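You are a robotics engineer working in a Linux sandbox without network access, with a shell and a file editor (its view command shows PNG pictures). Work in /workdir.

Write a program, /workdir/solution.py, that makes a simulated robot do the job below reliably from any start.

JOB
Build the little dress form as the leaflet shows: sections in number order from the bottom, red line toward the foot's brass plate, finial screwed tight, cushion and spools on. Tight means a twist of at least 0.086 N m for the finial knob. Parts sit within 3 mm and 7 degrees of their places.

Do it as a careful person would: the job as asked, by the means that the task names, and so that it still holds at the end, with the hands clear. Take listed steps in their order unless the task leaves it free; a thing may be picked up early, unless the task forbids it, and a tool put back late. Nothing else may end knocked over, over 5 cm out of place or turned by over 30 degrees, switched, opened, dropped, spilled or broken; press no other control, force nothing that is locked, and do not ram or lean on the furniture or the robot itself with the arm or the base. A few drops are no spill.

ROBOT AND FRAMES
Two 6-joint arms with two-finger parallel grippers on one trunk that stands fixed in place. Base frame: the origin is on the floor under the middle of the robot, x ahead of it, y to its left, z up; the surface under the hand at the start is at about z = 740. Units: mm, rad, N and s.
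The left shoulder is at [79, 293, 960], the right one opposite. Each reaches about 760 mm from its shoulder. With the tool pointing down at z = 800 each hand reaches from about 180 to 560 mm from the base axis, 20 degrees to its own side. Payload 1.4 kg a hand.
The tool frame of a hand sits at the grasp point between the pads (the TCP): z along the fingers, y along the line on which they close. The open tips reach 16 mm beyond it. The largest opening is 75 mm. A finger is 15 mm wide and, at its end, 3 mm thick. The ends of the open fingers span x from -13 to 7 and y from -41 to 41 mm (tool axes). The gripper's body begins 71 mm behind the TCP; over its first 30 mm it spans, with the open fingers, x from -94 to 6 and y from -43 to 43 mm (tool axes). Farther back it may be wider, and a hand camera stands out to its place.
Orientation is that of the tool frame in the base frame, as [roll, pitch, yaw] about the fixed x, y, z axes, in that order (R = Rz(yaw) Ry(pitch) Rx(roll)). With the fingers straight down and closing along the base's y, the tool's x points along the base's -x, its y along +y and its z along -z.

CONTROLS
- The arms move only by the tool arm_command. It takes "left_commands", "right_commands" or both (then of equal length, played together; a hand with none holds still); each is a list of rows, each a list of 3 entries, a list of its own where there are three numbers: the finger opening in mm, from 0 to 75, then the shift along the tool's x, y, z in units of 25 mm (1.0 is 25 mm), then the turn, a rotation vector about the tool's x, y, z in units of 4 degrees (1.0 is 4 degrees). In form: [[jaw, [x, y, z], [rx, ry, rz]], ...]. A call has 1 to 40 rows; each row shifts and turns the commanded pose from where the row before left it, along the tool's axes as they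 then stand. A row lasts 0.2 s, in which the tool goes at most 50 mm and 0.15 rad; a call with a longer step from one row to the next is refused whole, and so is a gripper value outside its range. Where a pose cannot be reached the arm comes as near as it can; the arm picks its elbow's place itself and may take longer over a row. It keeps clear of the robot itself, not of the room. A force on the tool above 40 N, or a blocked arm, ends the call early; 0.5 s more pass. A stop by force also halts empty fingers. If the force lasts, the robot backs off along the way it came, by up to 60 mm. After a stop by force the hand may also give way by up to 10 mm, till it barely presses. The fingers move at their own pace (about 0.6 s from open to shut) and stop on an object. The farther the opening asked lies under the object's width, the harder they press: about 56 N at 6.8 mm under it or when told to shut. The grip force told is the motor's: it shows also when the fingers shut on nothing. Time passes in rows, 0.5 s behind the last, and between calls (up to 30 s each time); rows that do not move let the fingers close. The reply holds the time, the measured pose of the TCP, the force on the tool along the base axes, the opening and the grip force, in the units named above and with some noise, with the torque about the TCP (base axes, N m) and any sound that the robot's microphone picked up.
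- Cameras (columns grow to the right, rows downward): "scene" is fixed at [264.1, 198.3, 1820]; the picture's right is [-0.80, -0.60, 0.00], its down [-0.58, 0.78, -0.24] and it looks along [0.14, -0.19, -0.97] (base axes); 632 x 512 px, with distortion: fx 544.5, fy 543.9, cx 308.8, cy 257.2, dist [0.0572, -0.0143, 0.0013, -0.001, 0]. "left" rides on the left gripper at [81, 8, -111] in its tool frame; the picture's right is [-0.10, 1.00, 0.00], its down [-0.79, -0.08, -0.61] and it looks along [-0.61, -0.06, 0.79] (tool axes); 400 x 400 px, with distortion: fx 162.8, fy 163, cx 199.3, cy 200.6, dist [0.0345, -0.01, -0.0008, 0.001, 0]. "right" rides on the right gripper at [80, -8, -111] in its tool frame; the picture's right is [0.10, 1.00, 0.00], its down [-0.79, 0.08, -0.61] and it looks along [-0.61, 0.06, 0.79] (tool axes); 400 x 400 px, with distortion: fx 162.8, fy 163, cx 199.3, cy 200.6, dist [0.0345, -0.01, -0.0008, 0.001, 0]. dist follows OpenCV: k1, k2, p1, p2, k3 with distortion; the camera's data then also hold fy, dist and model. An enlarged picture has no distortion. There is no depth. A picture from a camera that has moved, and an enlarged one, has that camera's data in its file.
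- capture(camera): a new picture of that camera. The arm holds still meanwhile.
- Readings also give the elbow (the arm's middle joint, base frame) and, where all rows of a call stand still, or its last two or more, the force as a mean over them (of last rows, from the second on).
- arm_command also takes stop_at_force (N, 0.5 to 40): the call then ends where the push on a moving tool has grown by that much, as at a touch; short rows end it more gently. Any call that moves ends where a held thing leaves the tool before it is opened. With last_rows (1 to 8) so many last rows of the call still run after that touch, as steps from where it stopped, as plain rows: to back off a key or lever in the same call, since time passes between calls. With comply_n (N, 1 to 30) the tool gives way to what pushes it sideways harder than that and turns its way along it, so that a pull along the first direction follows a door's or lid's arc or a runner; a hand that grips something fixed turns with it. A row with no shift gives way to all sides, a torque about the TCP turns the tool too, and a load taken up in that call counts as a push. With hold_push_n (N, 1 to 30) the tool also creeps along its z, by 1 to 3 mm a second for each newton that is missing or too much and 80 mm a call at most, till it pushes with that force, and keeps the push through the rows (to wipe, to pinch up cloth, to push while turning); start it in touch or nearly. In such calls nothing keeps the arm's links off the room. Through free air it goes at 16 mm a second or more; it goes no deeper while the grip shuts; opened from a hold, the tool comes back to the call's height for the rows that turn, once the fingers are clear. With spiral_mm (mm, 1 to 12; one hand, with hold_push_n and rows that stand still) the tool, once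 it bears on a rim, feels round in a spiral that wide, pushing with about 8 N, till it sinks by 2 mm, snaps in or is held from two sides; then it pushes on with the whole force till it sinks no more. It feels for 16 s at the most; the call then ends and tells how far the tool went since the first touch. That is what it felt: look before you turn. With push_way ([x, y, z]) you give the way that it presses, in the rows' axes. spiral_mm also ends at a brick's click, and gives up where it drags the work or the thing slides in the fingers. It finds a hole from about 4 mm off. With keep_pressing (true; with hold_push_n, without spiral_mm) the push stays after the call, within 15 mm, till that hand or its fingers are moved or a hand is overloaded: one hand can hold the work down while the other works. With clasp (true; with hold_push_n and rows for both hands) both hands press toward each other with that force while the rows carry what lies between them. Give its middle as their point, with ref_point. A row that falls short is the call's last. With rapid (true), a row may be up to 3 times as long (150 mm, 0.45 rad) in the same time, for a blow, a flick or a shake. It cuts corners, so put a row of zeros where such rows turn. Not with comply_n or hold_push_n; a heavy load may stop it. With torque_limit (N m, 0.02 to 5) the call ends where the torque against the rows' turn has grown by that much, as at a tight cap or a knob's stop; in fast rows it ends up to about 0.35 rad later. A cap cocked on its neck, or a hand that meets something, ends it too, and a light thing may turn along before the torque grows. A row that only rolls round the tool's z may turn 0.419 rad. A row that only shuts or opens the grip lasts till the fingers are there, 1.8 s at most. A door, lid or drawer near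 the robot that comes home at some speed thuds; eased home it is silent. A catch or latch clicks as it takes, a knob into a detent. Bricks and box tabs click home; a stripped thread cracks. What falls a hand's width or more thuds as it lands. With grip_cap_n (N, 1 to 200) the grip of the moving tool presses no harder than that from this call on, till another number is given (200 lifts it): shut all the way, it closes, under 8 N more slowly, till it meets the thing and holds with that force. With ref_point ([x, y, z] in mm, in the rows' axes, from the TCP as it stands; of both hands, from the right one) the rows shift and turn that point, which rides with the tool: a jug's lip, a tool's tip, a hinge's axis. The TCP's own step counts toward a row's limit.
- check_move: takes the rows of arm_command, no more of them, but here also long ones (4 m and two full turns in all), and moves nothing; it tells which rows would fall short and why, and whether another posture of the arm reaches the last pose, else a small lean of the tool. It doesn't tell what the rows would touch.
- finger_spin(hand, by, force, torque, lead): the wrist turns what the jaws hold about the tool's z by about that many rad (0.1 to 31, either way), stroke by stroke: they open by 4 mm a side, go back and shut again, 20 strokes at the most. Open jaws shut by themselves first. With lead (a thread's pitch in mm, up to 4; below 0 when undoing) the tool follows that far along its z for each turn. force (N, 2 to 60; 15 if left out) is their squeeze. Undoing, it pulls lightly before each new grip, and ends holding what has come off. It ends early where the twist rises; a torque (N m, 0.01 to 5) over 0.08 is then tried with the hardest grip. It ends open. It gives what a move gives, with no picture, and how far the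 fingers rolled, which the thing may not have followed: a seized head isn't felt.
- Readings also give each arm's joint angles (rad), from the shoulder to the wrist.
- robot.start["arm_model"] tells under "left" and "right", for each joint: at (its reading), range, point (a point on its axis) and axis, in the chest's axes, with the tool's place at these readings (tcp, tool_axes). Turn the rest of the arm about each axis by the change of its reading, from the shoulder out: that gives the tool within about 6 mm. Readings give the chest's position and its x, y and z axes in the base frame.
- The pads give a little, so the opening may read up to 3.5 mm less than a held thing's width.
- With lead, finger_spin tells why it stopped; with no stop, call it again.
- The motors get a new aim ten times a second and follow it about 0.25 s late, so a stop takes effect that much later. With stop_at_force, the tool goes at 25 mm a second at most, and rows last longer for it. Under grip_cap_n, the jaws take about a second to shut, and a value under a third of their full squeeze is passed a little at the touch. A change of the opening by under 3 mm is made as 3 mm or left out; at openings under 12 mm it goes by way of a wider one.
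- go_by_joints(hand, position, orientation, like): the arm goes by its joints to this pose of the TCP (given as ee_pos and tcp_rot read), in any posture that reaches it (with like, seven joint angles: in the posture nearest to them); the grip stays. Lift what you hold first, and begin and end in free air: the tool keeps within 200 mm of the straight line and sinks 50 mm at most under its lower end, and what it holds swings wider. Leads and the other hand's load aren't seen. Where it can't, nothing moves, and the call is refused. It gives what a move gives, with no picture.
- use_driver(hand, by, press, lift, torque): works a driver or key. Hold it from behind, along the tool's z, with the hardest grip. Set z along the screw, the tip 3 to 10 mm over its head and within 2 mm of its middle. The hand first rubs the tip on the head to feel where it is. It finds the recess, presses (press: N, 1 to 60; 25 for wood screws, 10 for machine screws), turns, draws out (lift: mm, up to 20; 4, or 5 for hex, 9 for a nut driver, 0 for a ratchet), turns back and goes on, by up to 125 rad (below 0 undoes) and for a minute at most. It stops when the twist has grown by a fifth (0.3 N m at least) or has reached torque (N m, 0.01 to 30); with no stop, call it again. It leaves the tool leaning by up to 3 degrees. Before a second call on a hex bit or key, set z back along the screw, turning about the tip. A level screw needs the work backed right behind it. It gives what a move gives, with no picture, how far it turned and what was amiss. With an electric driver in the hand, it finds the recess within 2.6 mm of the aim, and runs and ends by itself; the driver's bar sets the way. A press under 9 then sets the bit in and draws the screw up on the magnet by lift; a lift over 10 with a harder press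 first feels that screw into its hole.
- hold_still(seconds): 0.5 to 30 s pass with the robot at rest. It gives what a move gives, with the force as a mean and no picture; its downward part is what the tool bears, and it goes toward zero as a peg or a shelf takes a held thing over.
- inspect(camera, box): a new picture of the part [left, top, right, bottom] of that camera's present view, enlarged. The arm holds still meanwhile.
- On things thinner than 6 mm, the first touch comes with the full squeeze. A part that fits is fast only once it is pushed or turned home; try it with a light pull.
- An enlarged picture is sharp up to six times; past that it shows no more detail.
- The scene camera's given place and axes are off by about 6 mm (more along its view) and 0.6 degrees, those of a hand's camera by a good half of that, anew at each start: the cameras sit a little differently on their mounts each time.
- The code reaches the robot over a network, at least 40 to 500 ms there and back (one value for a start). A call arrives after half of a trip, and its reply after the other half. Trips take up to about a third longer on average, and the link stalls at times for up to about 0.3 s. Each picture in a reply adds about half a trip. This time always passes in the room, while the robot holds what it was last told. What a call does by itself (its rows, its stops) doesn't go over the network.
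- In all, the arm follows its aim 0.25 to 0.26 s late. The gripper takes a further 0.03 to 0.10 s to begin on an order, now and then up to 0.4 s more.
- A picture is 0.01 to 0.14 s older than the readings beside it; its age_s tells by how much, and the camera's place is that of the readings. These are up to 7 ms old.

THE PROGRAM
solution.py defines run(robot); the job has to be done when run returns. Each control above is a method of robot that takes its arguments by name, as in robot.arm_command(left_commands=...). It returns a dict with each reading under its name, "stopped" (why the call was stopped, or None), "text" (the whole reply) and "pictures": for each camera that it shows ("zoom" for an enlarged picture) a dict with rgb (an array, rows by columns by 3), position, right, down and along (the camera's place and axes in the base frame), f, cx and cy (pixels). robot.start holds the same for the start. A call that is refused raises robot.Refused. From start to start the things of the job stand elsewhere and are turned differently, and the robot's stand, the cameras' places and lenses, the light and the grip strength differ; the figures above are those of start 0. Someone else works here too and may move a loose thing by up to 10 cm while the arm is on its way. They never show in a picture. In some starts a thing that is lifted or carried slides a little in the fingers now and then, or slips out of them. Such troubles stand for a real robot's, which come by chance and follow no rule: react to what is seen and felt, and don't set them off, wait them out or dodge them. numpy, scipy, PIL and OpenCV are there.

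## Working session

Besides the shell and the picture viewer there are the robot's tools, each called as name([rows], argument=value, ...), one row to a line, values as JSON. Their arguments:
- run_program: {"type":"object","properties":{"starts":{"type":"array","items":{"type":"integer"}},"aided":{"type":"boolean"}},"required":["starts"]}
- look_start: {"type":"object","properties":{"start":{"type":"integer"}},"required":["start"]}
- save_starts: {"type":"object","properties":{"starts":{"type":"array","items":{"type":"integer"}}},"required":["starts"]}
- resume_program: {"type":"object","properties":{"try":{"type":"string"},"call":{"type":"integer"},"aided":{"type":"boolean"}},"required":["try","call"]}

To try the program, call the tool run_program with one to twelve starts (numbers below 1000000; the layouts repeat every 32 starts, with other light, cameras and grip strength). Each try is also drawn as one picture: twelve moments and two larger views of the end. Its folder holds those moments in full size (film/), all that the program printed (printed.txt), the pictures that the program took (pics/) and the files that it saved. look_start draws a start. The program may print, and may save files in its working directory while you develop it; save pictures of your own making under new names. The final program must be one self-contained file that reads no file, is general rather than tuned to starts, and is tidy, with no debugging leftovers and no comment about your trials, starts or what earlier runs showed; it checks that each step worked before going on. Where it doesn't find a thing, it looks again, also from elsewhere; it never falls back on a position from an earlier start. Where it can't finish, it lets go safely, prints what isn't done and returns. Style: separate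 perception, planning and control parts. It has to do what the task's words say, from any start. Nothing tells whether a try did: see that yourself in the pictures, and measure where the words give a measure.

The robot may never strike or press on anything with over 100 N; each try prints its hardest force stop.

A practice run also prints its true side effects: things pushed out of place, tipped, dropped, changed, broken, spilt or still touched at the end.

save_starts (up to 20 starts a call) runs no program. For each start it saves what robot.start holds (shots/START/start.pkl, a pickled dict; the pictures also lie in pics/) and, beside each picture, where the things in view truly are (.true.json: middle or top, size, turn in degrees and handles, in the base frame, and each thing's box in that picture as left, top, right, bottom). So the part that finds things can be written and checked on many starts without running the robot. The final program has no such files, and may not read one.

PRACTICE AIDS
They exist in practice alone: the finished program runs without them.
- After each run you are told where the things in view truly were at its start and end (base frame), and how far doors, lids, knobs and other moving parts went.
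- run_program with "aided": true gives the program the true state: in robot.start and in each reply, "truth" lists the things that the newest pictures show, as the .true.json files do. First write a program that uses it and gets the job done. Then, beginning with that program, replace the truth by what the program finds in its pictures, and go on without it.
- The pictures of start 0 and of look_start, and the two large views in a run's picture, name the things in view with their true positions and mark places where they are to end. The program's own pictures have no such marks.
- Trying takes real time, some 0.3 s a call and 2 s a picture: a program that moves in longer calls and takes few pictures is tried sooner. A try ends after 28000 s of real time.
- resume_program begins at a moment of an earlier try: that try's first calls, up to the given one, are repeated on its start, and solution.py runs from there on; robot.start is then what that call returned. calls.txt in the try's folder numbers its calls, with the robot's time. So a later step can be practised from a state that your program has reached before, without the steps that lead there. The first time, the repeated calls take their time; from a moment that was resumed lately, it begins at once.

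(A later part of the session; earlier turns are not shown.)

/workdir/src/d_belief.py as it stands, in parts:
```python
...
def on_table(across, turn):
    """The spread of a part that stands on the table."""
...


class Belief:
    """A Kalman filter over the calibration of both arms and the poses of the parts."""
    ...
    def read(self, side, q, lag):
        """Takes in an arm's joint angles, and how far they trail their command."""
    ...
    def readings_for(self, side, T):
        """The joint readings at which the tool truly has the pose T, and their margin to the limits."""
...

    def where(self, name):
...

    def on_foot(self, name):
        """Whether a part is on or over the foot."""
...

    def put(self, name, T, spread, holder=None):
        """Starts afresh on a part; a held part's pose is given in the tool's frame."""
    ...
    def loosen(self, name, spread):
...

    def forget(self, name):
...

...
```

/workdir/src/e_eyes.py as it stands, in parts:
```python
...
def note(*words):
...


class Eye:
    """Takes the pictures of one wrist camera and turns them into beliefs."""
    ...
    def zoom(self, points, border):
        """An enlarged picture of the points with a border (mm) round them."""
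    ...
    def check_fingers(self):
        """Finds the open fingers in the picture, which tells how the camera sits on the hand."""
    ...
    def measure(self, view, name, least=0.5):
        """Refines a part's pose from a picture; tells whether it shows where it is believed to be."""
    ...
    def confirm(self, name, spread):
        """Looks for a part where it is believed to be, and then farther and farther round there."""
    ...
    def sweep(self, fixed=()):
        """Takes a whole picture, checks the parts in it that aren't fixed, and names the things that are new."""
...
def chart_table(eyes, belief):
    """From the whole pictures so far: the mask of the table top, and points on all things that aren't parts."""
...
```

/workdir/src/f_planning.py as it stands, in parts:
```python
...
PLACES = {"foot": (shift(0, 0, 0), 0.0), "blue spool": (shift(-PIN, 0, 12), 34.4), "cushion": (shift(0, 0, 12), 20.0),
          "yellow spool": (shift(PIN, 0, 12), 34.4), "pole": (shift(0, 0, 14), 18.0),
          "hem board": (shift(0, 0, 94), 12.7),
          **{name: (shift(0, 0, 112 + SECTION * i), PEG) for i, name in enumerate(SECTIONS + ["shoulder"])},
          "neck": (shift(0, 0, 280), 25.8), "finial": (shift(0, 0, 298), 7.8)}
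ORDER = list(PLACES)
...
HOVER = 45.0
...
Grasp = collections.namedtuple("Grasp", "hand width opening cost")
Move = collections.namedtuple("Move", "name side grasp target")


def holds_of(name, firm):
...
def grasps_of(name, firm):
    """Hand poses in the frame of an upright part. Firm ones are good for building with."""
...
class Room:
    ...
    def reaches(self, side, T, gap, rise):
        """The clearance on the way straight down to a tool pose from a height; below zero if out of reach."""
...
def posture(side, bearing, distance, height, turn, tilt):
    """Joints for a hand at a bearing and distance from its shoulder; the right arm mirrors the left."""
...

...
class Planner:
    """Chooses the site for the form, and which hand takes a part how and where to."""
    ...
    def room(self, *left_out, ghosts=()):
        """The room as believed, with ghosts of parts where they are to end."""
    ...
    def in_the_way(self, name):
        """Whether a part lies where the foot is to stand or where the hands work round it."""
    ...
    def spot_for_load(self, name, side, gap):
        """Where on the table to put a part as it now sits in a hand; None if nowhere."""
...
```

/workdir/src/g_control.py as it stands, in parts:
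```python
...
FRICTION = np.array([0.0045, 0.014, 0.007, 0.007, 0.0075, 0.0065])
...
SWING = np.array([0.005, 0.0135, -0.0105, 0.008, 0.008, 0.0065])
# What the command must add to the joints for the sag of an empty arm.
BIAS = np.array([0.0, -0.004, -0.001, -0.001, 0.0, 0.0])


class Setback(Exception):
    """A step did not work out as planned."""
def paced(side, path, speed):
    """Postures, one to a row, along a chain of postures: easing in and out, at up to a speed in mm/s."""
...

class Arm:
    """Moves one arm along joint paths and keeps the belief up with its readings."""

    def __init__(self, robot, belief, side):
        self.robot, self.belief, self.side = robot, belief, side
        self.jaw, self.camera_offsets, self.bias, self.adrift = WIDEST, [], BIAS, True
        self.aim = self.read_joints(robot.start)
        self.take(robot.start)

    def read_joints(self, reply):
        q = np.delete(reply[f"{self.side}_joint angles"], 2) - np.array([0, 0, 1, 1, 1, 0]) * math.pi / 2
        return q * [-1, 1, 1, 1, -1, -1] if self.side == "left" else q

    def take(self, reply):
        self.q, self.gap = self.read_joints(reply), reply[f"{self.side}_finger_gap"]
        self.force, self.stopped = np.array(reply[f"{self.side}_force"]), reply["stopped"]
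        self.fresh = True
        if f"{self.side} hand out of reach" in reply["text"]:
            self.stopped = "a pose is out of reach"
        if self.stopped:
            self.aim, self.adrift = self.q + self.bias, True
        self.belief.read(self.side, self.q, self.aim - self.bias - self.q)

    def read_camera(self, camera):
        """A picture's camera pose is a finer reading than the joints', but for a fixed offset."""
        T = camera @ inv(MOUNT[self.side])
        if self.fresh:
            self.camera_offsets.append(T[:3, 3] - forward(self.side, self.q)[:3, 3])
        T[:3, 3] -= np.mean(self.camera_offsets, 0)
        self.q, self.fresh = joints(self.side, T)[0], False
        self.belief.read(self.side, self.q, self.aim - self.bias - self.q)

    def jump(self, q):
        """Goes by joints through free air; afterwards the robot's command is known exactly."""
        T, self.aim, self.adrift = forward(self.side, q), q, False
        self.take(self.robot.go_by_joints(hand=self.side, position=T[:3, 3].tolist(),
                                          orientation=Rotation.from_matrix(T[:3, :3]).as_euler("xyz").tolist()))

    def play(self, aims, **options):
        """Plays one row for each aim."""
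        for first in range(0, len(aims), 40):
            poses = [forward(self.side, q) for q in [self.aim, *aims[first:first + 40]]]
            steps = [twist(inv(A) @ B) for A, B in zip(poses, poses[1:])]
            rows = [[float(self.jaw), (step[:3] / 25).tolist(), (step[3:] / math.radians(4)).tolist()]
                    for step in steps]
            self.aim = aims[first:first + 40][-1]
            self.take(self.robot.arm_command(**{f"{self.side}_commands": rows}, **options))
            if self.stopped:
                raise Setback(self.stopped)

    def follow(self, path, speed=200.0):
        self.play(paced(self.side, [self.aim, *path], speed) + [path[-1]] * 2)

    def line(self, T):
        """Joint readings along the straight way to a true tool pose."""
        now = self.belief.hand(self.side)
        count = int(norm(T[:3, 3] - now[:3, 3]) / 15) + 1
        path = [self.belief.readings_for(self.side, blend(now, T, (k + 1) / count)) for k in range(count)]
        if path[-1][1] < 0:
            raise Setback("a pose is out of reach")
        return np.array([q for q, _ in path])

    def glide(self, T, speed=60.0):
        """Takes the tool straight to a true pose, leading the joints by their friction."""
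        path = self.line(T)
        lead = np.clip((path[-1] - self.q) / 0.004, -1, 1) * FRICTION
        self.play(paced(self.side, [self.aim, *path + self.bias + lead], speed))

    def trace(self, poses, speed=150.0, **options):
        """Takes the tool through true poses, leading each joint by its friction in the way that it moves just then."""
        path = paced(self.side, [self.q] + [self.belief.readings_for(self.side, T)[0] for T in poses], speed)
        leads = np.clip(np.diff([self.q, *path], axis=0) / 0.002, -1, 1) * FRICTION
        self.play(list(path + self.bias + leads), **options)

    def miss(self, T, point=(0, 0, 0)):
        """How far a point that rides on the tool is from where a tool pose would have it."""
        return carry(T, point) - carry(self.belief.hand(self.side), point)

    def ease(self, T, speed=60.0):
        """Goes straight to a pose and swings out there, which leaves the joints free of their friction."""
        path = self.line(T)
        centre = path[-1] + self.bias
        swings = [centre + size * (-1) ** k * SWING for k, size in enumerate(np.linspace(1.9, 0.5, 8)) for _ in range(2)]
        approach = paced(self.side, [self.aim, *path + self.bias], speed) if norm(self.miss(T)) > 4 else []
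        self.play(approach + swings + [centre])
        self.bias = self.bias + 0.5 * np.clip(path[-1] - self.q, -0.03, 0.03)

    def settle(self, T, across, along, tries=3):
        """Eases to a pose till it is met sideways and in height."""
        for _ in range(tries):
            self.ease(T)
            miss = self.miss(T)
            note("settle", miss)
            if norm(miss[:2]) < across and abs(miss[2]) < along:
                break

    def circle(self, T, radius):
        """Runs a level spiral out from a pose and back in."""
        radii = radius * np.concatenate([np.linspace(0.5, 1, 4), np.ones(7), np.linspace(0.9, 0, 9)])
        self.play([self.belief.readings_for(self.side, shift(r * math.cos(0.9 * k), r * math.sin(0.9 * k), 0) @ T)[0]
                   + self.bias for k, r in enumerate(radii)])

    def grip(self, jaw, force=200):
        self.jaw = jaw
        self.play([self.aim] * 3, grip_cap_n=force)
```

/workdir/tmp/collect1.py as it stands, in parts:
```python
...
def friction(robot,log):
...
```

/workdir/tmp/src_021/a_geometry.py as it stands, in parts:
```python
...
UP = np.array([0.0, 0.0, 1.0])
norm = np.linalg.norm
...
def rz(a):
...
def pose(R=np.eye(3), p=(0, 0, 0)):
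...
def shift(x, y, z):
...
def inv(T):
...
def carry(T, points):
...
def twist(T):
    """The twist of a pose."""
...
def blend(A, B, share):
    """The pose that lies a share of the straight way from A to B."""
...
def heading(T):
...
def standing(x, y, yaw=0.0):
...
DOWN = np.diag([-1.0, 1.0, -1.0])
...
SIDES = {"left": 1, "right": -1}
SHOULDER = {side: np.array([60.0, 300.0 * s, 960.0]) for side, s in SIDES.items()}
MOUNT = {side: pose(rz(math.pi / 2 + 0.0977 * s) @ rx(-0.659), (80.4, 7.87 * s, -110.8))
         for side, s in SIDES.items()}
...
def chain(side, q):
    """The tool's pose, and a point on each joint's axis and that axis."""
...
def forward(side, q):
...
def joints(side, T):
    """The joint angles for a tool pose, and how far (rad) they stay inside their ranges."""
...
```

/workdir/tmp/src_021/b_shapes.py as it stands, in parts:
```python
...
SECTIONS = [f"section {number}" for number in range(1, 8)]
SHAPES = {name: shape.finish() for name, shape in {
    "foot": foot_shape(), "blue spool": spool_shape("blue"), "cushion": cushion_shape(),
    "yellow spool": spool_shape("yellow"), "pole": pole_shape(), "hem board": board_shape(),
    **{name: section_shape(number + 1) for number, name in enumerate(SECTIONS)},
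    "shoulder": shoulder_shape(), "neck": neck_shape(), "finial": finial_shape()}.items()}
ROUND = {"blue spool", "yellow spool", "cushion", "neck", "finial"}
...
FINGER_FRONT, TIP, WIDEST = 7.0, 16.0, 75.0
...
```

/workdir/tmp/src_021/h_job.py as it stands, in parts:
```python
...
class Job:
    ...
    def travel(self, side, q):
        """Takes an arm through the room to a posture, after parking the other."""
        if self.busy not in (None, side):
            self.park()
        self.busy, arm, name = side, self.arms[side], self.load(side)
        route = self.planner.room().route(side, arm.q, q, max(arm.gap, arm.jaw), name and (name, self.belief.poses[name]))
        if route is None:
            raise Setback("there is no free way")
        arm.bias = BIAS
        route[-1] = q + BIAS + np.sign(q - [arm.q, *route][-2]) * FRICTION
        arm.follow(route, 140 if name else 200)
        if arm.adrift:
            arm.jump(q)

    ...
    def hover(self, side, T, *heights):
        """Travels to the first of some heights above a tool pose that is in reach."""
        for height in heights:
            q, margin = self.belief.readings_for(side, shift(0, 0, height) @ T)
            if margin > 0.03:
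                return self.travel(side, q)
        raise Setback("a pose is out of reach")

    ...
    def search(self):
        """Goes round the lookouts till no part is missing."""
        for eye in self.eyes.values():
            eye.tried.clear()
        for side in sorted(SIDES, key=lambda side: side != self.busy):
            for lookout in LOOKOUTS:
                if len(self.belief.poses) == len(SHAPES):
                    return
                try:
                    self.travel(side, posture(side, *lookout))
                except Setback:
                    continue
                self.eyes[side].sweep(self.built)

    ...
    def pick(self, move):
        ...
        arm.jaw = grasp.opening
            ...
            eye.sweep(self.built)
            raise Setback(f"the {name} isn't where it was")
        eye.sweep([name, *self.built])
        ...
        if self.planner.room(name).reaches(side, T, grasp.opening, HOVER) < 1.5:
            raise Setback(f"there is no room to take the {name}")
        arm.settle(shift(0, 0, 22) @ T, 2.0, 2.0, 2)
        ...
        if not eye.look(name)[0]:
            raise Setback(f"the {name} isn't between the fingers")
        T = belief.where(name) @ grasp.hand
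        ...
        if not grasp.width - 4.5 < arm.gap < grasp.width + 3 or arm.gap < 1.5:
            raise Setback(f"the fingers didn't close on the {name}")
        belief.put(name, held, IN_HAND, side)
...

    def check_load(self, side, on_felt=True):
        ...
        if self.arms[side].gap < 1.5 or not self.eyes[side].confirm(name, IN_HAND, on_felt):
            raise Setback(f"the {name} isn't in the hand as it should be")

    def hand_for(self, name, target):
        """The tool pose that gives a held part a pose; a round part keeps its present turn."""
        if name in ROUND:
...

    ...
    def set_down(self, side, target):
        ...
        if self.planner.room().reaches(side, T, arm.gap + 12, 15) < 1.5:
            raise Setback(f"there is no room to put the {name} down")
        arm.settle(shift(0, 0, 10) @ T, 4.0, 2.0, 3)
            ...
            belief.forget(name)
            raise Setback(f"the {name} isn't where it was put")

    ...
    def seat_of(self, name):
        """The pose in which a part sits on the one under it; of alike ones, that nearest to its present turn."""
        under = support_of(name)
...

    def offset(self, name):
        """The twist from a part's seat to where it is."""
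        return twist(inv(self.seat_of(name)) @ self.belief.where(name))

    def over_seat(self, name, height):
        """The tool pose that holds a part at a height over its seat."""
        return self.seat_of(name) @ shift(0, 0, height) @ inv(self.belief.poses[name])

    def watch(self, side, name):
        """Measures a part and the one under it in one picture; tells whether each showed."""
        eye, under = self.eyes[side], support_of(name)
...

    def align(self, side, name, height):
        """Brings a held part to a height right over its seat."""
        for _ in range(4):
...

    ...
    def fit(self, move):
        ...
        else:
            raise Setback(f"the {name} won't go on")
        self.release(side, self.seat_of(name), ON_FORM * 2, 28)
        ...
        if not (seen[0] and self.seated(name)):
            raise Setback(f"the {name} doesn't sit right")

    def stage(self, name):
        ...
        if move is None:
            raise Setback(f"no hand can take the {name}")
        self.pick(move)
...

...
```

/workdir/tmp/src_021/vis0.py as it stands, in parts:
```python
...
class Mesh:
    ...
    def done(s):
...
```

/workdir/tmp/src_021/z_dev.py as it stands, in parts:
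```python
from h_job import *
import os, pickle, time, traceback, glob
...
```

View /workdir/tmp/o.png

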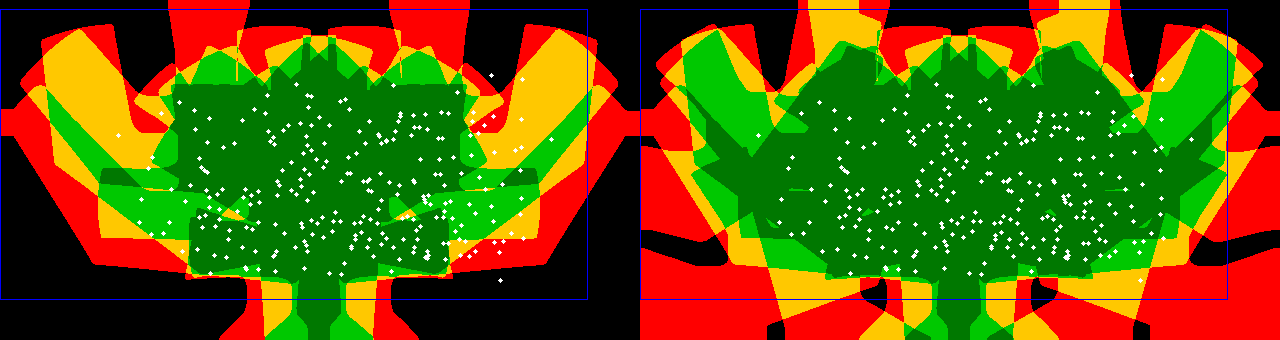

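```bash
cd /workdir; python3 - <<'E'
import re
p='src/g_control.py'; s=open(p).read()
head=s[:s.index('class Arm:')]
head=head.replace('''BIAS = np.array([0.0, -0.004, -0.001, -0.001, 0.0, 0.0])
''','''BIAS = np.array([0.0, -0.004, -0.001, -0.001, 0.0, 0.0])
# How hard the joints hold against a load, in N mm for each rad.
STIFFNESS = np.array([85e3, 85e3, 85e3, 10e3, 10e3, 10e3])
''')
body='''class Arm:
    """Moves one arm along joint paths and keeps the belief up with its readings."""

    def __init__(self, robot, belief, side):
        self.robot, self.belief, self.side = robot, belief, side
        self.jaw, self.camera_offsets, self.bias, self.weight, self.adrift = WIDEST, [], BIAS, 0.0, True
        self.aim = self.read_joints(robot.start)
        self.take(robot.start)

    def read_joints(self, reply):
        q = np.delete(reply[f"{self.side}_joint angles"], 2) - np.array([0, 0, 1, 1, 1, 0]) * math.pi / 2
        return q * [-1, 1, 1, 1, -1, -1] if self.side == "left" else q

    def take(self, reply):
        self.q, self.gap = self.read_joints(reply), reply[f"{self.side}_finger_gap"]
        self.force, self.torque = (np.array(reply[f"{self.side}_{what}"]) for what in ("force", "torque"))
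        self.stopped, self.fresh = reply["stopped"], True
        if f"{self.side} hand out of reach" in reply["text"]:
            self.stopped = "a pose is out of reach"
        if self.stopped:
            self.aim, self.adrift = self.q + self.bias, True
        self.belief.read(self.side, self.q, self.aim - self.command(self.q))

    def read_camera(self, camera):
        """A picture's camera pose is a finer reading than the joints', but for a fixed offset."""
        T = camera @ inv(MOUNT[self.side])
        if self.fresh:
            self.camera_offsets.append(T[:3, 3] - forward(self.side, self.q)[:3, 3])
        T[:3, 3] -= np.mean(self.camera_offsets, 0)
        self.q, self.fresh = joints(self.side, T)[0], False
        self.belief.read(self.side, self.q, self.aim - self.command(self.q))

    def command(self, q):
        """The aim at which the arm, with the weight that it bears, comes to rest at joint readings."""
        T, points, axes = chain(self.side, q)
        return q + self.bias + self.weight * np.cross(axes, T[:3, 3] - points)[:, 2] / STIFFNESS

    def order(self, control, aim, **arguments):
        try:
            reply = control(**arguments)
        except self.robot.Refused as refusal:
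            raise Setback(str(refusal)) from refusal
        self.aim = aim
        self.take(reply)

    def jump(self, q):
        """Goes by joints through free air; afterwards the robot's command is known exactly."""
        T = forward(self.side, q)
        self.order(self.robot.go_by_joints, q, hand=self.side, position=T[:3, 3].tolist(),
                   orientation=Rotation.from_matrix(T[:3, :3]).as_euler("xyz").tolist())
        self.adrift = bool(self.stopped)

    def play(self, aims, **options):
        """Plays one row for each aim."""
        for first in range(0, len(aims), 40):
            chunk = aims[first:first + 40]
            poses = [forward(self.side, q) for q in [self.aim, *chunk]]
            steps = [twist(inv(A) @ B) for A, B in zip(poses, poses[1:])]
            rows = [[float(self.jaw), (step[:3] / 25).tolist(), (step[3:] / math.radians(4)).tolist()]
                    for step in steps]
            self.order(self.robot.arm_command, chunk[-1], **{f"{self.side}_commands": rows}, **options)
            if self.stopped:
                raise Setback(self.stopped)

    def follow(self, postures, speed=200.0):
        """Goes through postures and comes to rest in the last."""
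        self.bias = BIAS
        aims = [self.command(q) for q in postures]
        aims[-1] += np.sign(postures[-1] - [self.q, *postures][-2]) * FRICTION
        self.play(paced(self.side, [self.aim, *aims], speed) + [aims[-1]] * 2)
        if self.adrift:
            self.jump(aims[-1])

    def line(self, T):
        """Joint readings along the straight way to a true tool pose."""
        now = self.belief.hand(self.side)
        count = int(norm(T[:3, 3] - now[:3, 3]) / 15) + 1
        path = [self.belief.readings_for(self.side, blend(now, T, (k + 1) / count)) for k in range(count)]
        if path[-1][1] < 0:
            raise Setback("a pose is out of reach")
        return [q for q, _ in path]

    def glide(self, T, speed=60.0):
        """Takes the tool straight to a true pose, leading the joints by their friction."""
        path = self.line(T)
        lead = np.clip((path[-1] - self.q) / 0.004, -1, 1) * FRICTION
        self.play(paced(self.side, [self.aim, *(self.command(q) + lead for q in path)], speed))

    def trace(self, poses, speed=150.0, **options):
        """Takes the tool through true poses, leading each joint by its friction in the way that it then moves."""
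        path = paced(self.side, [self.q] + [self.belief.readings_for(self.side, T)[0] for T in poses], speed)
        leads = np.clip(np.diff([self.q, *path], axis=0) / 0.002, -1, 1) * FRICTION
        self.play([self.command(q) + lead for q, lead in zip(path, leads)], **options)

    def miss(self, T):
        """How far the tool is short of a pose."""
        return T[:3, 3] - self.belief.hand(self.side)[:3, 3]

    def ease(self, T, speed=60.0):
        """Goes straight to a pose and swings out there, which leaves the joints free of their friction."""
        path = self.line(T)
        aims = [self.command(q) for q in path]
        approach = paced(self.side, [self.aim, *aims], speed) if norm(self.miss(T)) > 4 else []
        swings = [aims[-1] + size * (-1) ** k * SWING for k, size in enumerate(np.linspace(1.9, 0.5, 8))]
        self.play(approach + [aim for aim in swings for _ in range(2)] + aims[-1:])
        self.bias = self.bias + 0.5 * np.clip(path[-1] - self.q, -0.03, 0.03)

    def settle(self, T, across, along, tries=3):
        """Eases to a pose till it is met sideways and in height."""
        for _ in range(tries):
            self.ease(T)
            miss = self.miss(T)
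            note("settle", miss)
            if norm(miss[:2]) < across and abs(miss[2]) < along:
                break

    def hoist(self, T, weight):
        """Lifts a heavy load to a pose, and corrects the guess of its weight by how far the arm sags."""
        self.weight = weight
        for _ in range(4):
            self.glide(T)
            note("hoist", self.weight, self.miss(T), self.force)
            if abs(self.miss(T)[2]) < 5:
                break
            self.weight = float(np.clip(self.weight + self.miss(T)[2] / 5, 0, 15))

    def circle(self, T, radius):
        """Runs a level spiral out from a pose and back in."""
        radii = radius * np.concatenate([np.linspace(0.5, 1, 4), np.ones(7), np.linspace(0.9, 0, 9)])
        poses = [shift(r * math.cos(0.9 * k), r * math.sin(0.9 * k), 0) @ T for k, r in enumerate(radii)]
        self.play([self.command(self.belief.readings_for(self.side, T)[0]) for T in poses])

    def grip(self, jaw, force=200):
        self.jaw = jaw
        self.play([self.aim] * 3, grip_cap_n=force)

    def pause(self):
        self.play([self.aim] * 3)
'''
open(p,'w').write(head+body)

p='src/f_planning.py'; s=open(p).read()
s=s.rstrip('\n')+'''

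    def plan_strokes(self, side):
        """A grasp of the finial on the form, and the azimuths from and to which a hand can turn it."""
        centre = self.belief.where("finial")[:3, 3]
        bearing = math.atan2(*(centre - SHOULDER[side])[1::-1])
        options = []
        for grasp in grasps_of("finial", True):
            if abs(heading(grasp.hand @ pose(DOWN))) < 1e-3:
                poses = {swing: [pose(rz(bearing + sign * swing), centre + UP * rise) @ grasp.hand
                                 for sign in (1, 0, -1) for rise in (-6, 10)] for swing in (0.85, 0.7, 0.55, 0.4)}
                options += [(grasp.cost - 4 * swing, swing, grasp) for swing in poses
                            if all(self.belief.readings_for(side, T)[1] > 0.1 for T in poses[swing])]
        if not options:
            return None
        _, swing, grasp = min(options, key=lambda option: option[0])
        return Strokes(side, grasp, bearing + swing, bearing - swing)
'''
s=s.replace('''Move = collections.namedtuple("Move", "name side grasp target")
''','''Move = collections.namedtuple("Move", "name side grasp target")
Strokes = collections.namedtuple("Strokes", "side grasp first last")
''')
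open(p,'w').write(s)
E
cat > src/h_handling.py <<'E'
from g_control import *

# ======================================================================================================
# Skills: getting about, taking parts and putting them down
# ======================================================================================================

# Lookouts of the left arm, mirrored for the right: bearing and distance from the shoulder, height, turn, tilt.
LOOKOUTS = [(0.0, 310, 1000, 0.0, 0.05), (0.35, 400, 980, -0.9, 0.25), (0.3, 260, 990, -1.5, 0.05),
            (0.75, 270, 990, -0.3, 0.0), (0.35, 470, 980, 0.3, 0.3), (0.0, 450, 1000, 0.0, 0.3),
            (-0.25, 470, 940, 1.1, 0.35), (-0.6, 480, 990, 0.45, 0.42), (-0.8, 340, 980, -0.6, 0.1),
            (-0.8, 400, 950, -0.75, 0.4)]
PARKED = (0.6, 230, 1000, 0.0, 0.2)
# How far a part may shift and turn in the fingers.
IN_HAND = np.array([1.2, 0.7, 1.2, 0.03, 0.04, 0.02])
SQUEEZE, FOOT_WEIGHT = 16.0, 10.0


class Handling:
    """Works with one arm at a time, while the other is parked."""

    def __init__(self, robot):
        self.belief = Belief()
        self.arms = {side: Arm(robot, self.belief, side) for side in SIDES}
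        self.eyes = {side: Eye(robot, self.belief, arm) for side, arm in self.arms.items()}
        self.planner, self.busy, self.built = None, None, []

    def load(self, side):
        return next((name for name, holder in self.belief.holder.items() if holder == side), None)

    def clearance(self, side, q):
        arm, name = self.arms[side], self.load(side)
        return self.planner.room().clearance(side, q, max(arm.gap, arm.jaw), name and (name, self.belief.poses[name]))

    def travel(self, side, q):
        """Takes an arm through the room to a posture, after parking the other."""
        if self.busy not in (None, side):
            self.park()
        self.busy, arm, name = side, self.arms[side], self.load(side)
        route = self.planner.room().route(side, arm.q, q, max(arm.gap, arm.jaw),
                                          name and (name, self.belief.poses[name]))
        if route is None:
            raise Setback("there is no free way")
        arm.follow(route, 140 if name else 200)

    def park(self):
        if self.busy:
            self.travel(self.busy, posture(self.busy, *PARKED))
            self.busy = None

    def hover(self, side, T, *heights):
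        """Travels to the first of some heights above a tool pose that is in reach."""
        for height in heights:
            q, margin = self.belief.readings_for(side, shift(0, 0, height) @ T)
            if margin > 0.03:
                return self.travel(side, q)
        raise Setback("a pose is out of reach")

    def rise(self, side, height):
        """Lifts a hand straight up as far as it reaches, or else up and back."""
        now = self.belief.hand(side)
        for way, share in itertools.product((UP, 0.6 * (UP - now[:3, 2])), (1, 0.7, 0.45)):
            T = shift(*way * share * height) @ now
            if self.belief.readings_for(side, T)[1] > 0.02:
                return self.arms[side].glide(T)

    def survey(self):
        """Goes round all lookouts, high above the table: finds the parts, charts the rest, calibrates the arms."""
        for side, arm in self.arms.items():
            arm.jump(posture(side, *PARKED))
        for side, arm in self.arms.items():
            for number, lookout in enumerate(LOOKOUTS):
                arm.follow([posture(side, *lookout)])
                if number < 2:
                    self.eyes[side].check_fingers()
                self.eyes[side].sweep()
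            arm.follow([posture(side, *PARKED)])
        self.planner = Planner(self.belief, *chart_table(self.eyes.values(), self.belief))

    def search(self):
        """Goes round the lookouts till no part is missing."""
        for eye in self.eyes.values():
            eye.tried.clear()
        for side in sorted(SIDES, key=lambda side: side != self.busy):
            postures = [posture(side, *lookout) for lookout in LOOKOUTS]
            while postures:
                q = postures.pop(np.argmin([norm(q - self.arms[side].q) for q in postures]))
                if self.clearance(side, q) > 20:
                    self.arms[side].jaw = WIDEST
                    self.travel(side, q)
                    self.eyes[side].sweep(self.built)
                    if len(self.belief.poses) == len(SHAPES):
                        return
        raise Setback("can't find: " + ", ".join(name for name in ORDER if name not in self.belief.poses))

    def pick(self, move):
        name, side, grasp = move.name, move.side, move.grasp
        arm, eye, belief = self.arms[side], self.eyes[side], self.belief
        arm.jaw = grasp.opening
        self.hover(side, belief.where(name) @ grasp.hand, HOVER + 15, HOVER)
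        if not eye.confirm(name, on_table(1.5, 0.04)):
            belief.forget(name)
            raise Setback(f"the {name} isn't where it was")
        eye.sweep([name, *self.built])
        T = belief.where(name) @ grasp.hand
        if self.planner.room(name).reaches(side, T, grasp.opening, HOVER) < 1.5:
            raise Setback(f"there is no room to take the {name}")
        arm.settle(shift(0, 0, 22) @ T, 2.0, 2.0, 2)
        arm.glide(T)
        if not eye.confirm(name, on_table(0.7, 0.015)):
            raise Setback(f"the {name} isn't between the fingers")
        T = belief.where(name) @ grasp.hand
        note("at", arm.miss(T))
        if norm(arm.miss(T) / [2.5, 2.5, 1.6]) > 1:
            arm.settle(T, 2.0, 1.2, 2)
        held = inv(belief.hand(side)) @ belief.where(name)
        held[1, 3] = inv(grasp.hand)[1, 3]
        lift = 22 + belief.on_foot(name) * PLACES[name][1]
        arm.grip(0, SQUEEZE if grasp.width > 24 else 200)
        note("gripped", name, "gap", arm.gap, "width", grasp.width, "force", arm.force, "moved", arm.miss(T))
        if not max(grasp.width - 4.5, 1.5) < arm.gap < grasp.width + 3:
            raise Setback(f"the fingers didn't close on the {name}")
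        belief.put(name, held, IN_HAND, side)
        if name == "foot":
            arm.hoist(shift(0, 0, lift) @ T, FOOT_WEIGHT)
        else:
            self.rise(side, lift)
        self.check_load(side)
        note("lifted", name, "gap", arm.gap, "force", arm.force, "slid", twist(inv(held) @ belief.poses[name]) * [1, 1, 1, 57, 57, 57])

    def check_load(self, side):
        name = self.load(side)
        if self.arms[side].gap < 1.5 or not self.eyes[side].confirm(name, IN_HAND):
            raise Setback(f"the {name} isn't in the hand as it should be")

    def hand_for(self, name, target):
        """The tool pose that gives a held part a pose; a round part keeps its present turn."""
        if name in ROUND:
            target = target @ pose(rz(heading(inv(target) @ self.belief.where(name))))
        return target @ inv(self.belief.poses[name])

    def let_go(self, side):
        arm = self.arms[side]
        arm.weight = 0.0
        arm.grip(min(arm.gap + 14, WIDEST))

    def set_down(self, side, target):
        arm, belief, name = self.arms[side], self.belief, self.load(side)
        self.hover(side, target @ inv(belief.poses[name]), 25, 15)
        self.eyes[side].sweep(self.built)
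        self.check_load(side)
        T = self.hand_for(name, target)
        if self.planner.room().reaches(side, T, arm.gap + 12, 15) < 1.5:
            raise Setback(f"there is no room to put the {name} down")
        arm.settle(shift(0, 0, 12) @ T, 4.0, 2.5, 3)
        for depth in (1.5, 3.5, 6.0):
            arm.glide(shift(0, 0, -depth) @ T, 30)
            if arm.miss(T)[2] > -1.0:
                break
        if arm.weight:
            arm.weight, arm.bias = 0.0, BIAS
            arm.glide(belief.hand(side), 30)
        note("down", arm.miss(T), arm.force)
        now = belief.where(name)
        self.let_go(side)
        belief.put(name, standing(*now[:2, 3], heading(now)), on_table(1, 0.02))
        self.rise(side, HOVER)
        if not self.eyes[side].confirm(name, on_table(2, 0.04)):
            belief.forget(name)
            raise Setback(f"the {name} isn't where it was put")

    def recover(self):
        """After a setback: gets the working hand clear and empty, and looks afresh."""
        side = self.busy
        if side is None:
            return
        arm, name = self.arms[side], self.load(side)
        arm.pause()
        if name and arm.gap < 1.5:
            note("DROPPED", name)
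            self.belief.forget(name)
            name = None
        if name is None and arm.jaw == 0:
            self.let_go(side)
        if self.clearance(side, arm.q) < 40:
            self.rise(side, HOVER)
        if name is None:
            return self.eyes[side].sweep(self.built)
        self.eyes[side].confirm(name, IN_HAND * 2)
        target = self.planner.spot_for_load(name, side, arm.gap)
        if target is None:
            raise Setback(f"there is nowhere to put the {name} down")
        self.set_down(side, target)
E
cat > src/i_building.py <<'E'
from h_handling import *

# ======================================================================================================
# Skills: fitting parts and tightening the finial
# ======================================================================================================

# How far a part on the form may shift and turn between two looks.
ON_FORM = np.array([0.7, 0.7, 0.3, 0.006, 0.006, 0.01])
# How high the finial stands over its seat when its thread begins to take.
THREAD = 6.0
# Turning the finial twists the form: first by the play of its joints, then like a spring of about
# 0.6 N m for each rad. The hand has to turn WINDING times as far as that spring gives.
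PLAY_TWIST, TIGHT_TWIST, WINDING = 0.27, 0.5, 2.7
# Swings of the form's top that leave each joint in the middle of its play.
SWAYS = (0.22, -0.18, 0.14, -0.1, 0.06, -0.03, 0.0)


def support_of(name):
    return "foot" if name in ORDER[1:5] else "shoulder" if name == "finial" else ORDER[ORDER.index(name) - 1]


class Building(Handling):
    """Puts held parts on the form by sight, and works the finial."""

    def seat_of(self, name):
        """The pose in which a part sits on the one under it; of alike ones, that nearest to its present turn."""
        under = support_of(name)
        seat = self.belief.where(under) @ inv(PLACES[under][0]) @ PLACES[name][0]
        step = 1e-3 if name in ROUND else math.pi / 2 if name == "pole" else math.tau
        if under == "pole":
            quarters = round(heading(inv(seat) @ self.belief.where("foot")) / (math.pi / 2))
            seat = seat @ pose(rz(quarters * math.pi / 2))
        return seat @ pose(rz(step * round(heading(inv(seat) @ self.belief.where(name)) / step)))

    def offset(self, name):
        """The twist from a part's seat to where it is."""
        return twist(inv(self.seat_of(name)) @ self.belief.where(name))

    def over_seat(self, name, height, turn=0.0):
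        """The tool pose that holds a part at a height over its seat."""
        return self.seat_of(name) @ pose(rz(turn), UP * height) @ inv(self.belief.poses[name])

    def watch(self, side, name, spread=ON_FORM / 2):
        """Measures a part and the one under it in one picture; tells whether each showed."""
        eye, under = self.eyes[side], support_of(name)
        self.belief.loosen(name, IN_HAND / 3)
        self.belief.loosen(under, spread)
        points = [carry(T, SHAPES[name].vertices) for T in (self.belief.where(name), self.seat_of(name))]
        if under != "foot":
            vertices = SHAPES[under].vertices
            points.append(carry(self.belief.where(under), vertices[vertices[:, 2] > SHAPES[under].height - 48]))
        view = eye.zoom(np.vstack(points), 25 if under == "foot" else 8)
        return [eye.measure(view, part, 0.4) for part in (name, under)]

    def see_both(self, side, name, spread=ON_FORM / 2):
        """Measures a part and the one under it, allowing for more and more of a shift."""
        for scale in (1, 3, 8):
            seen = self.watch(side, name, spread * scale)
            if all(seen):
                return
            if not seen[0]:
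                self.belief.loosen(name, IN_HAND * scale)
        raise Setback(f"the {name} and its seat don't both show where they should")

    def align(self, side, name, height):
        """Brings a held part to a height right over its seat."""
        for _ in range(4):
            self.arms[side].ease(self.over_seat(name, height))
            self.see_both(side, name)
            note("align", self.offset(name) * [1, 1, 1, 57, 57, 57])
            if norm(self.offset(name)[:2]) < 1.1:
                break

    def lower(self, side, name, floor):
        """Lowers a part to a height over its seat in short steps, and circles where it sticks."""
        arm, entry, radius = self.arms[side], PLACES[name][1], 3.0
        aim = entry - 4
        arm.glide(self.over_seat(name, aim), 25)
        while radius < 6.5:
            height = self.offset(name)[2]
            note("down", aim, self.offset(name)[:3], "force", arm.force)
            if height < floor + 0.8:
                break
            if height > aim + 3.2:
                aim = max(height - 4.5, floor - 3)
                note("CIRCLE", radius)
                arm.circle(self.over_seat(name, aim), radius)
                radius += 1
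            else:
                aim = max(min(aim, height) - (5 if height > entry - 6 else 9), floor - 3)
                arm.glide(self.over_seat(name, aim), 25)

    def fit(self, move):
        """Puts the held part on the form. The finial is only started on its thread."""
        name, side = move.name, move.side
        arm, belief, entry = self.arms[side], self.belief, PLACES[name][1]
        floor = THREAD if name == "finial" else 0.0
        self.hover(side, move.target @ inv(belief.poses[name]), entry + 26, entry + 18, entry + 12)
        self.check_load(side)
        self.see_both(side, name, ON_FORM * 2)
        for _ in range(3):
            self.align(side, name, entry + 6)
            self.lower(side, name, floor)
            if name == "finial":
                arm.trace([self.over_seat(name, floor - 2, -0.1 * (k + 1)) for k in range(10)])
            self.see_both(side, name)
            note("seated", self.offset(name) * [1, 1, 1, 57, 57, 57])
            if self.offset(name)[2] < max(entry - 4, floor + 0.8):
                break
            if name == "finial":
                arm.trace([self.over_seat(name, entry + 2, 0.1 * (k + 1)) for k in range(10)])
            arm.glide(self.over_seat(name, entry + 8), 25)
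        else:
            raise Setback(f"the {name} won't go on")
        seat = self.seat_of(name) @ shift(0, 0, floor)
        self.let_go(side)
        belief.put(name, seat, ON_FORM * 2)
        self.rise(side, 28)
        self.check_seated(side, name, floor)

    def check_seated(self, side, name, floor):
        try:
            self.see_both(side, name)
        except Setback:
            self.belief.forget(name)
            raise
        offset = self.offset(name)
        note("left", offset * [1, 1, 1, 57, 57, 57])
        if norm(offset[:2]) > 2.5 or abs(offset[2] - floor) > 2.0 or norm(offset[3:]) > 0.1:
            raise Setback(f"the {name} doesn't sit right")

    def form_twist(self, side):
        """Looks at the top of the form; gives how far it is twisted clockwise against the foot."""
        self.see_both(side, "finial", np.array([0.8, 0.8, 0.3, 0.004, 0.004, 0.06]))
        turned = -heading(inv(self.belief.where("foot")) @ self.belief.where("shoulder"))
        note("twist", math.degrees(turned), "height", self.offset("finial")[2], self.arms[side].force, str(self.arms[side].torque))
        return turned

    def round_finial(self, strokes, azimuth):
        """The pose of a hand that is to grip the finial from an azimuth."""
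        return pose(rz(azimuth), self.belief.where("finial")[:3, 3]) @ strokes.grasp.hand

    def come_to_finial(self):
        """Brings an open hand round the finial; gives the strokes that it can make there."""
        plans = [self.planner.plan_strokes(side) for side in sorted(SIDES, key=lambda side: side != self.busy)]
        strokes = next((plan for plan in plans if plan), None)
        if strokes is None:
            raise Setback("no hand can turn the finial")
        side, middle = strokes.side, (strokes.first + strokes.last) / 2
        self.arms[side].jaw = strokes.grasp.opening
        self.hover(side, self.round_finial(strokes, middle), 28, 20, 10)
        self.form_twist(side)
        self.arms[side].glide(self.round_finial(strokes, middle))
        return strokes, middle

    def grip_finial(self, strokes, now, azimuth):
        """Swings the open hand round the finial to an azimuth and grips. Gives its pose against the form's axis."""
        side, arm = strokes.side, self.arms[strokes.side]
        if abs(azimuth - now) > 0.01:
            arm.trace([self.round_finial(strokes, a) for a in np.linspace(now, azimuth, 13)[1:]], 200)
        for _ in range(3):
            self.form_twist(side)
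            T = self.round_finial(strokes, azimuth)
            note("knob", arm.miss(T))
            if norm(arm.miss(T) / [2.5, 2.5, 1.5]) < 1:
                break
            arm.ease(T)
        hand = inv(pose(rz(azimuth), self.belief.where("finial")[:3, 3])) @ self.belief.hand(side)
        hand[1, 3] = 0
        arm.grip(0)
        if abs(arm.gap - strokes.grasp.width + 1) > 3:
            raise Setback("the fingers didn't close on the finial")
        return hand

    def turn_finial(self, side, hand, start, end):
        """Carries the gripped finial round the form's axis between two azimuths; gives the form's twist."""
        centre = [*self.belief.where("foot")[:2, 3], self.belief.where("finial")[2, 3] - 0.3]
        azimuths = np.linspace(start, end, int(abs(end - start) / 0.1) + 2)[1:]
        self.arms[side].trace([pose(rz(azimuth), centre) @ hand for azimuth in azimuths])
        return self.form_twist(side)

    def tighten(self):
        """Screws the finial down stroke by stroke, till the form's twist shows that it is tight."""
        strokes, azimuth = self.come_to_finial()
        side, heights, turned = strokes.side, [], 0.0
        while turned < TIGHT_TWIST:
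            hand, azimuth = self.grip_finial(strokes, azimuth, strokes.first), strokes.first
            heights.append(self.offset("finial")[2])
            if len(heights) > 10 and heights[-11] - heights[-1] < 0.5:
                raise Setback("the finial doesn't go down")
            turned = 0.0
            while azimuth > strokes.last + 0.01 and turned < TIGHT_TWIST:
                step = 0.12 if turned > PLAY_TWIST + 0.1 else 0.3 if len(heights) < 3 or heights[-1] < 1.2 else 2.0
                start, azimuth = azimuth, max(azimuth - step, strokes.last)
                turned = self.turn_finial(side, hand, start, azimuth)
            if turned > PLAY_TWIST + 0.04:
                start, azimuth = azimuth, min(azimuth + WINDING * (turned - PLAY_TWIST), strokes.first)
                self.turn_finial(side, hand, start, azimuth)
            self.arms[side].grip(strokes.grasp.opening)
        self.form_twist(side)
        self.rise(side, 28)
        if self.offset("finial")[2] > 1.5:
            raise Setback("the finial jams above its seat")

    def straighten(self):
        """Sways the form by its tight finial less and less, till its top is in line with the foot."""
        strokes, azimuth = self.come_to_finial()
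        side, hand = strokes.side, self.grip_finial(strokes, azimuth, azimuth)
        turned = self.form_twist(side)
        for count, wanted in enumerate(SWAYS + (0.0,) * 3):
            if count < len(SWAYS) or abs(turned) > 0.025:
                start, azimuth = azimuth, float(np.clip(azimuth + turned + wanted, strokes.last, strokes.first))
                turned = self.turn_finial(side, hand, start, azimuth)
        self.arms[side].grip(strokes.grasp.opening)
        self.rise(side, 28)
        return strokes

    def review(self, strokes):
        """Looks over the whole form from a step back; gives each part's twist from its place on the foot."""
        side, belief, eye = strokes.side, self.belief, self.eyes[strokes.side]
        middle = (strokes.first + strokes.last) / 2
        self.hover(side, shift(*rz(middle) @ [-70, 0, 0]) @ self.round_finial(strokes, middle), 0, -20)
        for name in ORDER[ORDER.index("hem board"):ORDER.index("shoulder")]:
            belief.put(name, belief.where("foot") @ PLACES[name][0], np.array([1.2, 1.2, 0.3, 0.004, 0.004, 0.07]))
        offsets = {}
        for names in (ORDER[:5], ORDER[5:]):
            view = eye.zoom(np.vstack([carry(belief.where(name), SHAPES[name].vertices) for name in names]), 8)
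            for name in names:
                belief.loosen(name, ON_FORM)
                if eye.measure(view, name, 0.35):
                    offsets[name] = twist(inv(belief.where("foot") @ PLACES[name][0]) @ belief.where(name))
                    note("review", name, offsets[name] * [1, 1, 1, 57, 57, 57])
        return offsets
E
cat > src/j_job.py <<'E'
from i_building import *

# ======================================================================================================
# The job
# ======================================================================================================

MOST_SETBACKS = 8


class Job(Building):
    """Decides from the state of the work what comes next, and tries again after a setback."""

    def __init__(self, robot):
        super().__init__(robot)
        self.handy, self.tight, self.straight = set(), False, False
        self.tries, self.moves = collections.Counter(), collections.defaultdict(list)

    def plan(self, name, onto_form, ghosts=()):
        return self.planner.plan(name, onto_form, ghosts, self.moves[name])

    def take(self, move):
        """Picks a part up; a move that fails is less likely to be chosen again."""
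        self.moves[move.name].append(move)
        self.pick(move)

    def stage(self, name):
        """Moves a part to a handier spot on the table, or else a neighbour that hems it in."""
        loose = [other for other in self.belief.poses if other not in self.built]
        loose.sort(key=lambda other: norm((self.belief.where(other) - self.belief.where(name))[:2, 3]))
        for part in loose[:4]:
            move = self.plan(part, False)
            if move:
                self.take(move)
                self.set_down(move.side, move.target)
                self.moves[part].clear()
                return
        raise Setback(f"no hand can take the {name}")

    def place_foot(self, name):
        """Stands the foot where both hands reach the top of the form, with its plate toward the robot if that works."""
        move = self.plan(name, True)
        if move is None:
            return self.stage(name)
        self.take(move)
        self.set_down(move.side, move.target)
        self.moves[name].clear()
        if math.sin(heading(move.target)) < 0 or self.tries[self.place_foot, name] > 1:
            self.built.append(name)

    def make_handy(self, name):
        """Sees to it that a part can be taken for building once the form has grown to its place."""
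        if self.tries[self.make_handy, name] > 3 or self.plan(name, True, ORDER[1:ORDER.index(name)]):
            self.handy.add(name)
        else:
            self.stage(name)

    def add(self, name):
        move = self.plan(name, True)
        if move is None:
            return self.stage(name)
        self.take(move)
        self.fit(move)
        self.built.append(name)

    def find(self, name):
        self.search()

    def fasten(self, name):
        self.tighten()
        self.tight = True

    def finish(self, name):
        offsets = self.review(self.straighten())
        turns = [abs(offset[5]) for part, offset in offsets.items() if part in SECTIONS + ["hem board", "shoulder"]]
        if len(turns) < 5 or max(turns) > 0.09:
            raise Setback("the form isn't seen to be straight")
        self.straight = True

    def next_step(self):
        """The next thing to do and the part that it is about, or None when all is done."""
        left = [name for name in ORDER if name not in self.built]
        missing = [name for name in left if name not in self.belief.poses]
        if missing:
            return self.find, missing[0]
        if "foot" in left:
            blocking = [name for name in left[1:] if self.planner.in_the_way(name)]
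            return (self.stage, blocking[0]) if blocking else (self.place_foot, "foot")
        self.planner.site = self.belief.where("foot").copy()
        awkward = [name for name in left if name not in self.handy]
        if awkward:
            return self.make_handy, min(awkward, key=lambda name: self.belief.where(name)[0, 3])
        if left:
            return self.add, left[0]
        if not self.tight:
            return self.fasten, "finial"
        return None if self.straight else (self.finish, "finial")

    def attempt(self, action, *arguments):
        try:
            action(*arguments)
        except Setback as setback:
            print("Setback:", setback)
            note("SETBACK", str(setback))
            return False
        return True

    def work(self):
        while step := self.next_step():
            self.tries[step] += 1
            if self.tries[step] > MOST_SETBACKS:
                break
            note("=====", step[0].__name__, step[1])
            if not self.attempt(*step) and not any(self.attempt(self.recover) for _ in range(4)):
                break

    def report(self):
        left = [name for name in ORDER if name not in self.built]
        undone = (f"not on the form: {', '.join(left)}" if left else "the finial isn't tight" if not self.tight
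                  else None if self.straight else "the form isn't seen to be straight")
        print(f"Not finished: {undone}." if undone else "The dress form is built and its finial is tight.")


def run(robot):
    job = Job(robot)
    if job.attempt(job.survey):
        job.work()
        job.attempt(job.park)
    job.report()
E
git -C /workdir status >/dev/null 2>&1 || true; mv src/h_job.py tmp/h_job_old.py; sed -i 's/^from h_job import/from j_job import/' src/z_dev.py tmp/*.py; grep -n "h_job" -r src tmp/*.py | head
```

```text
(no output)
```

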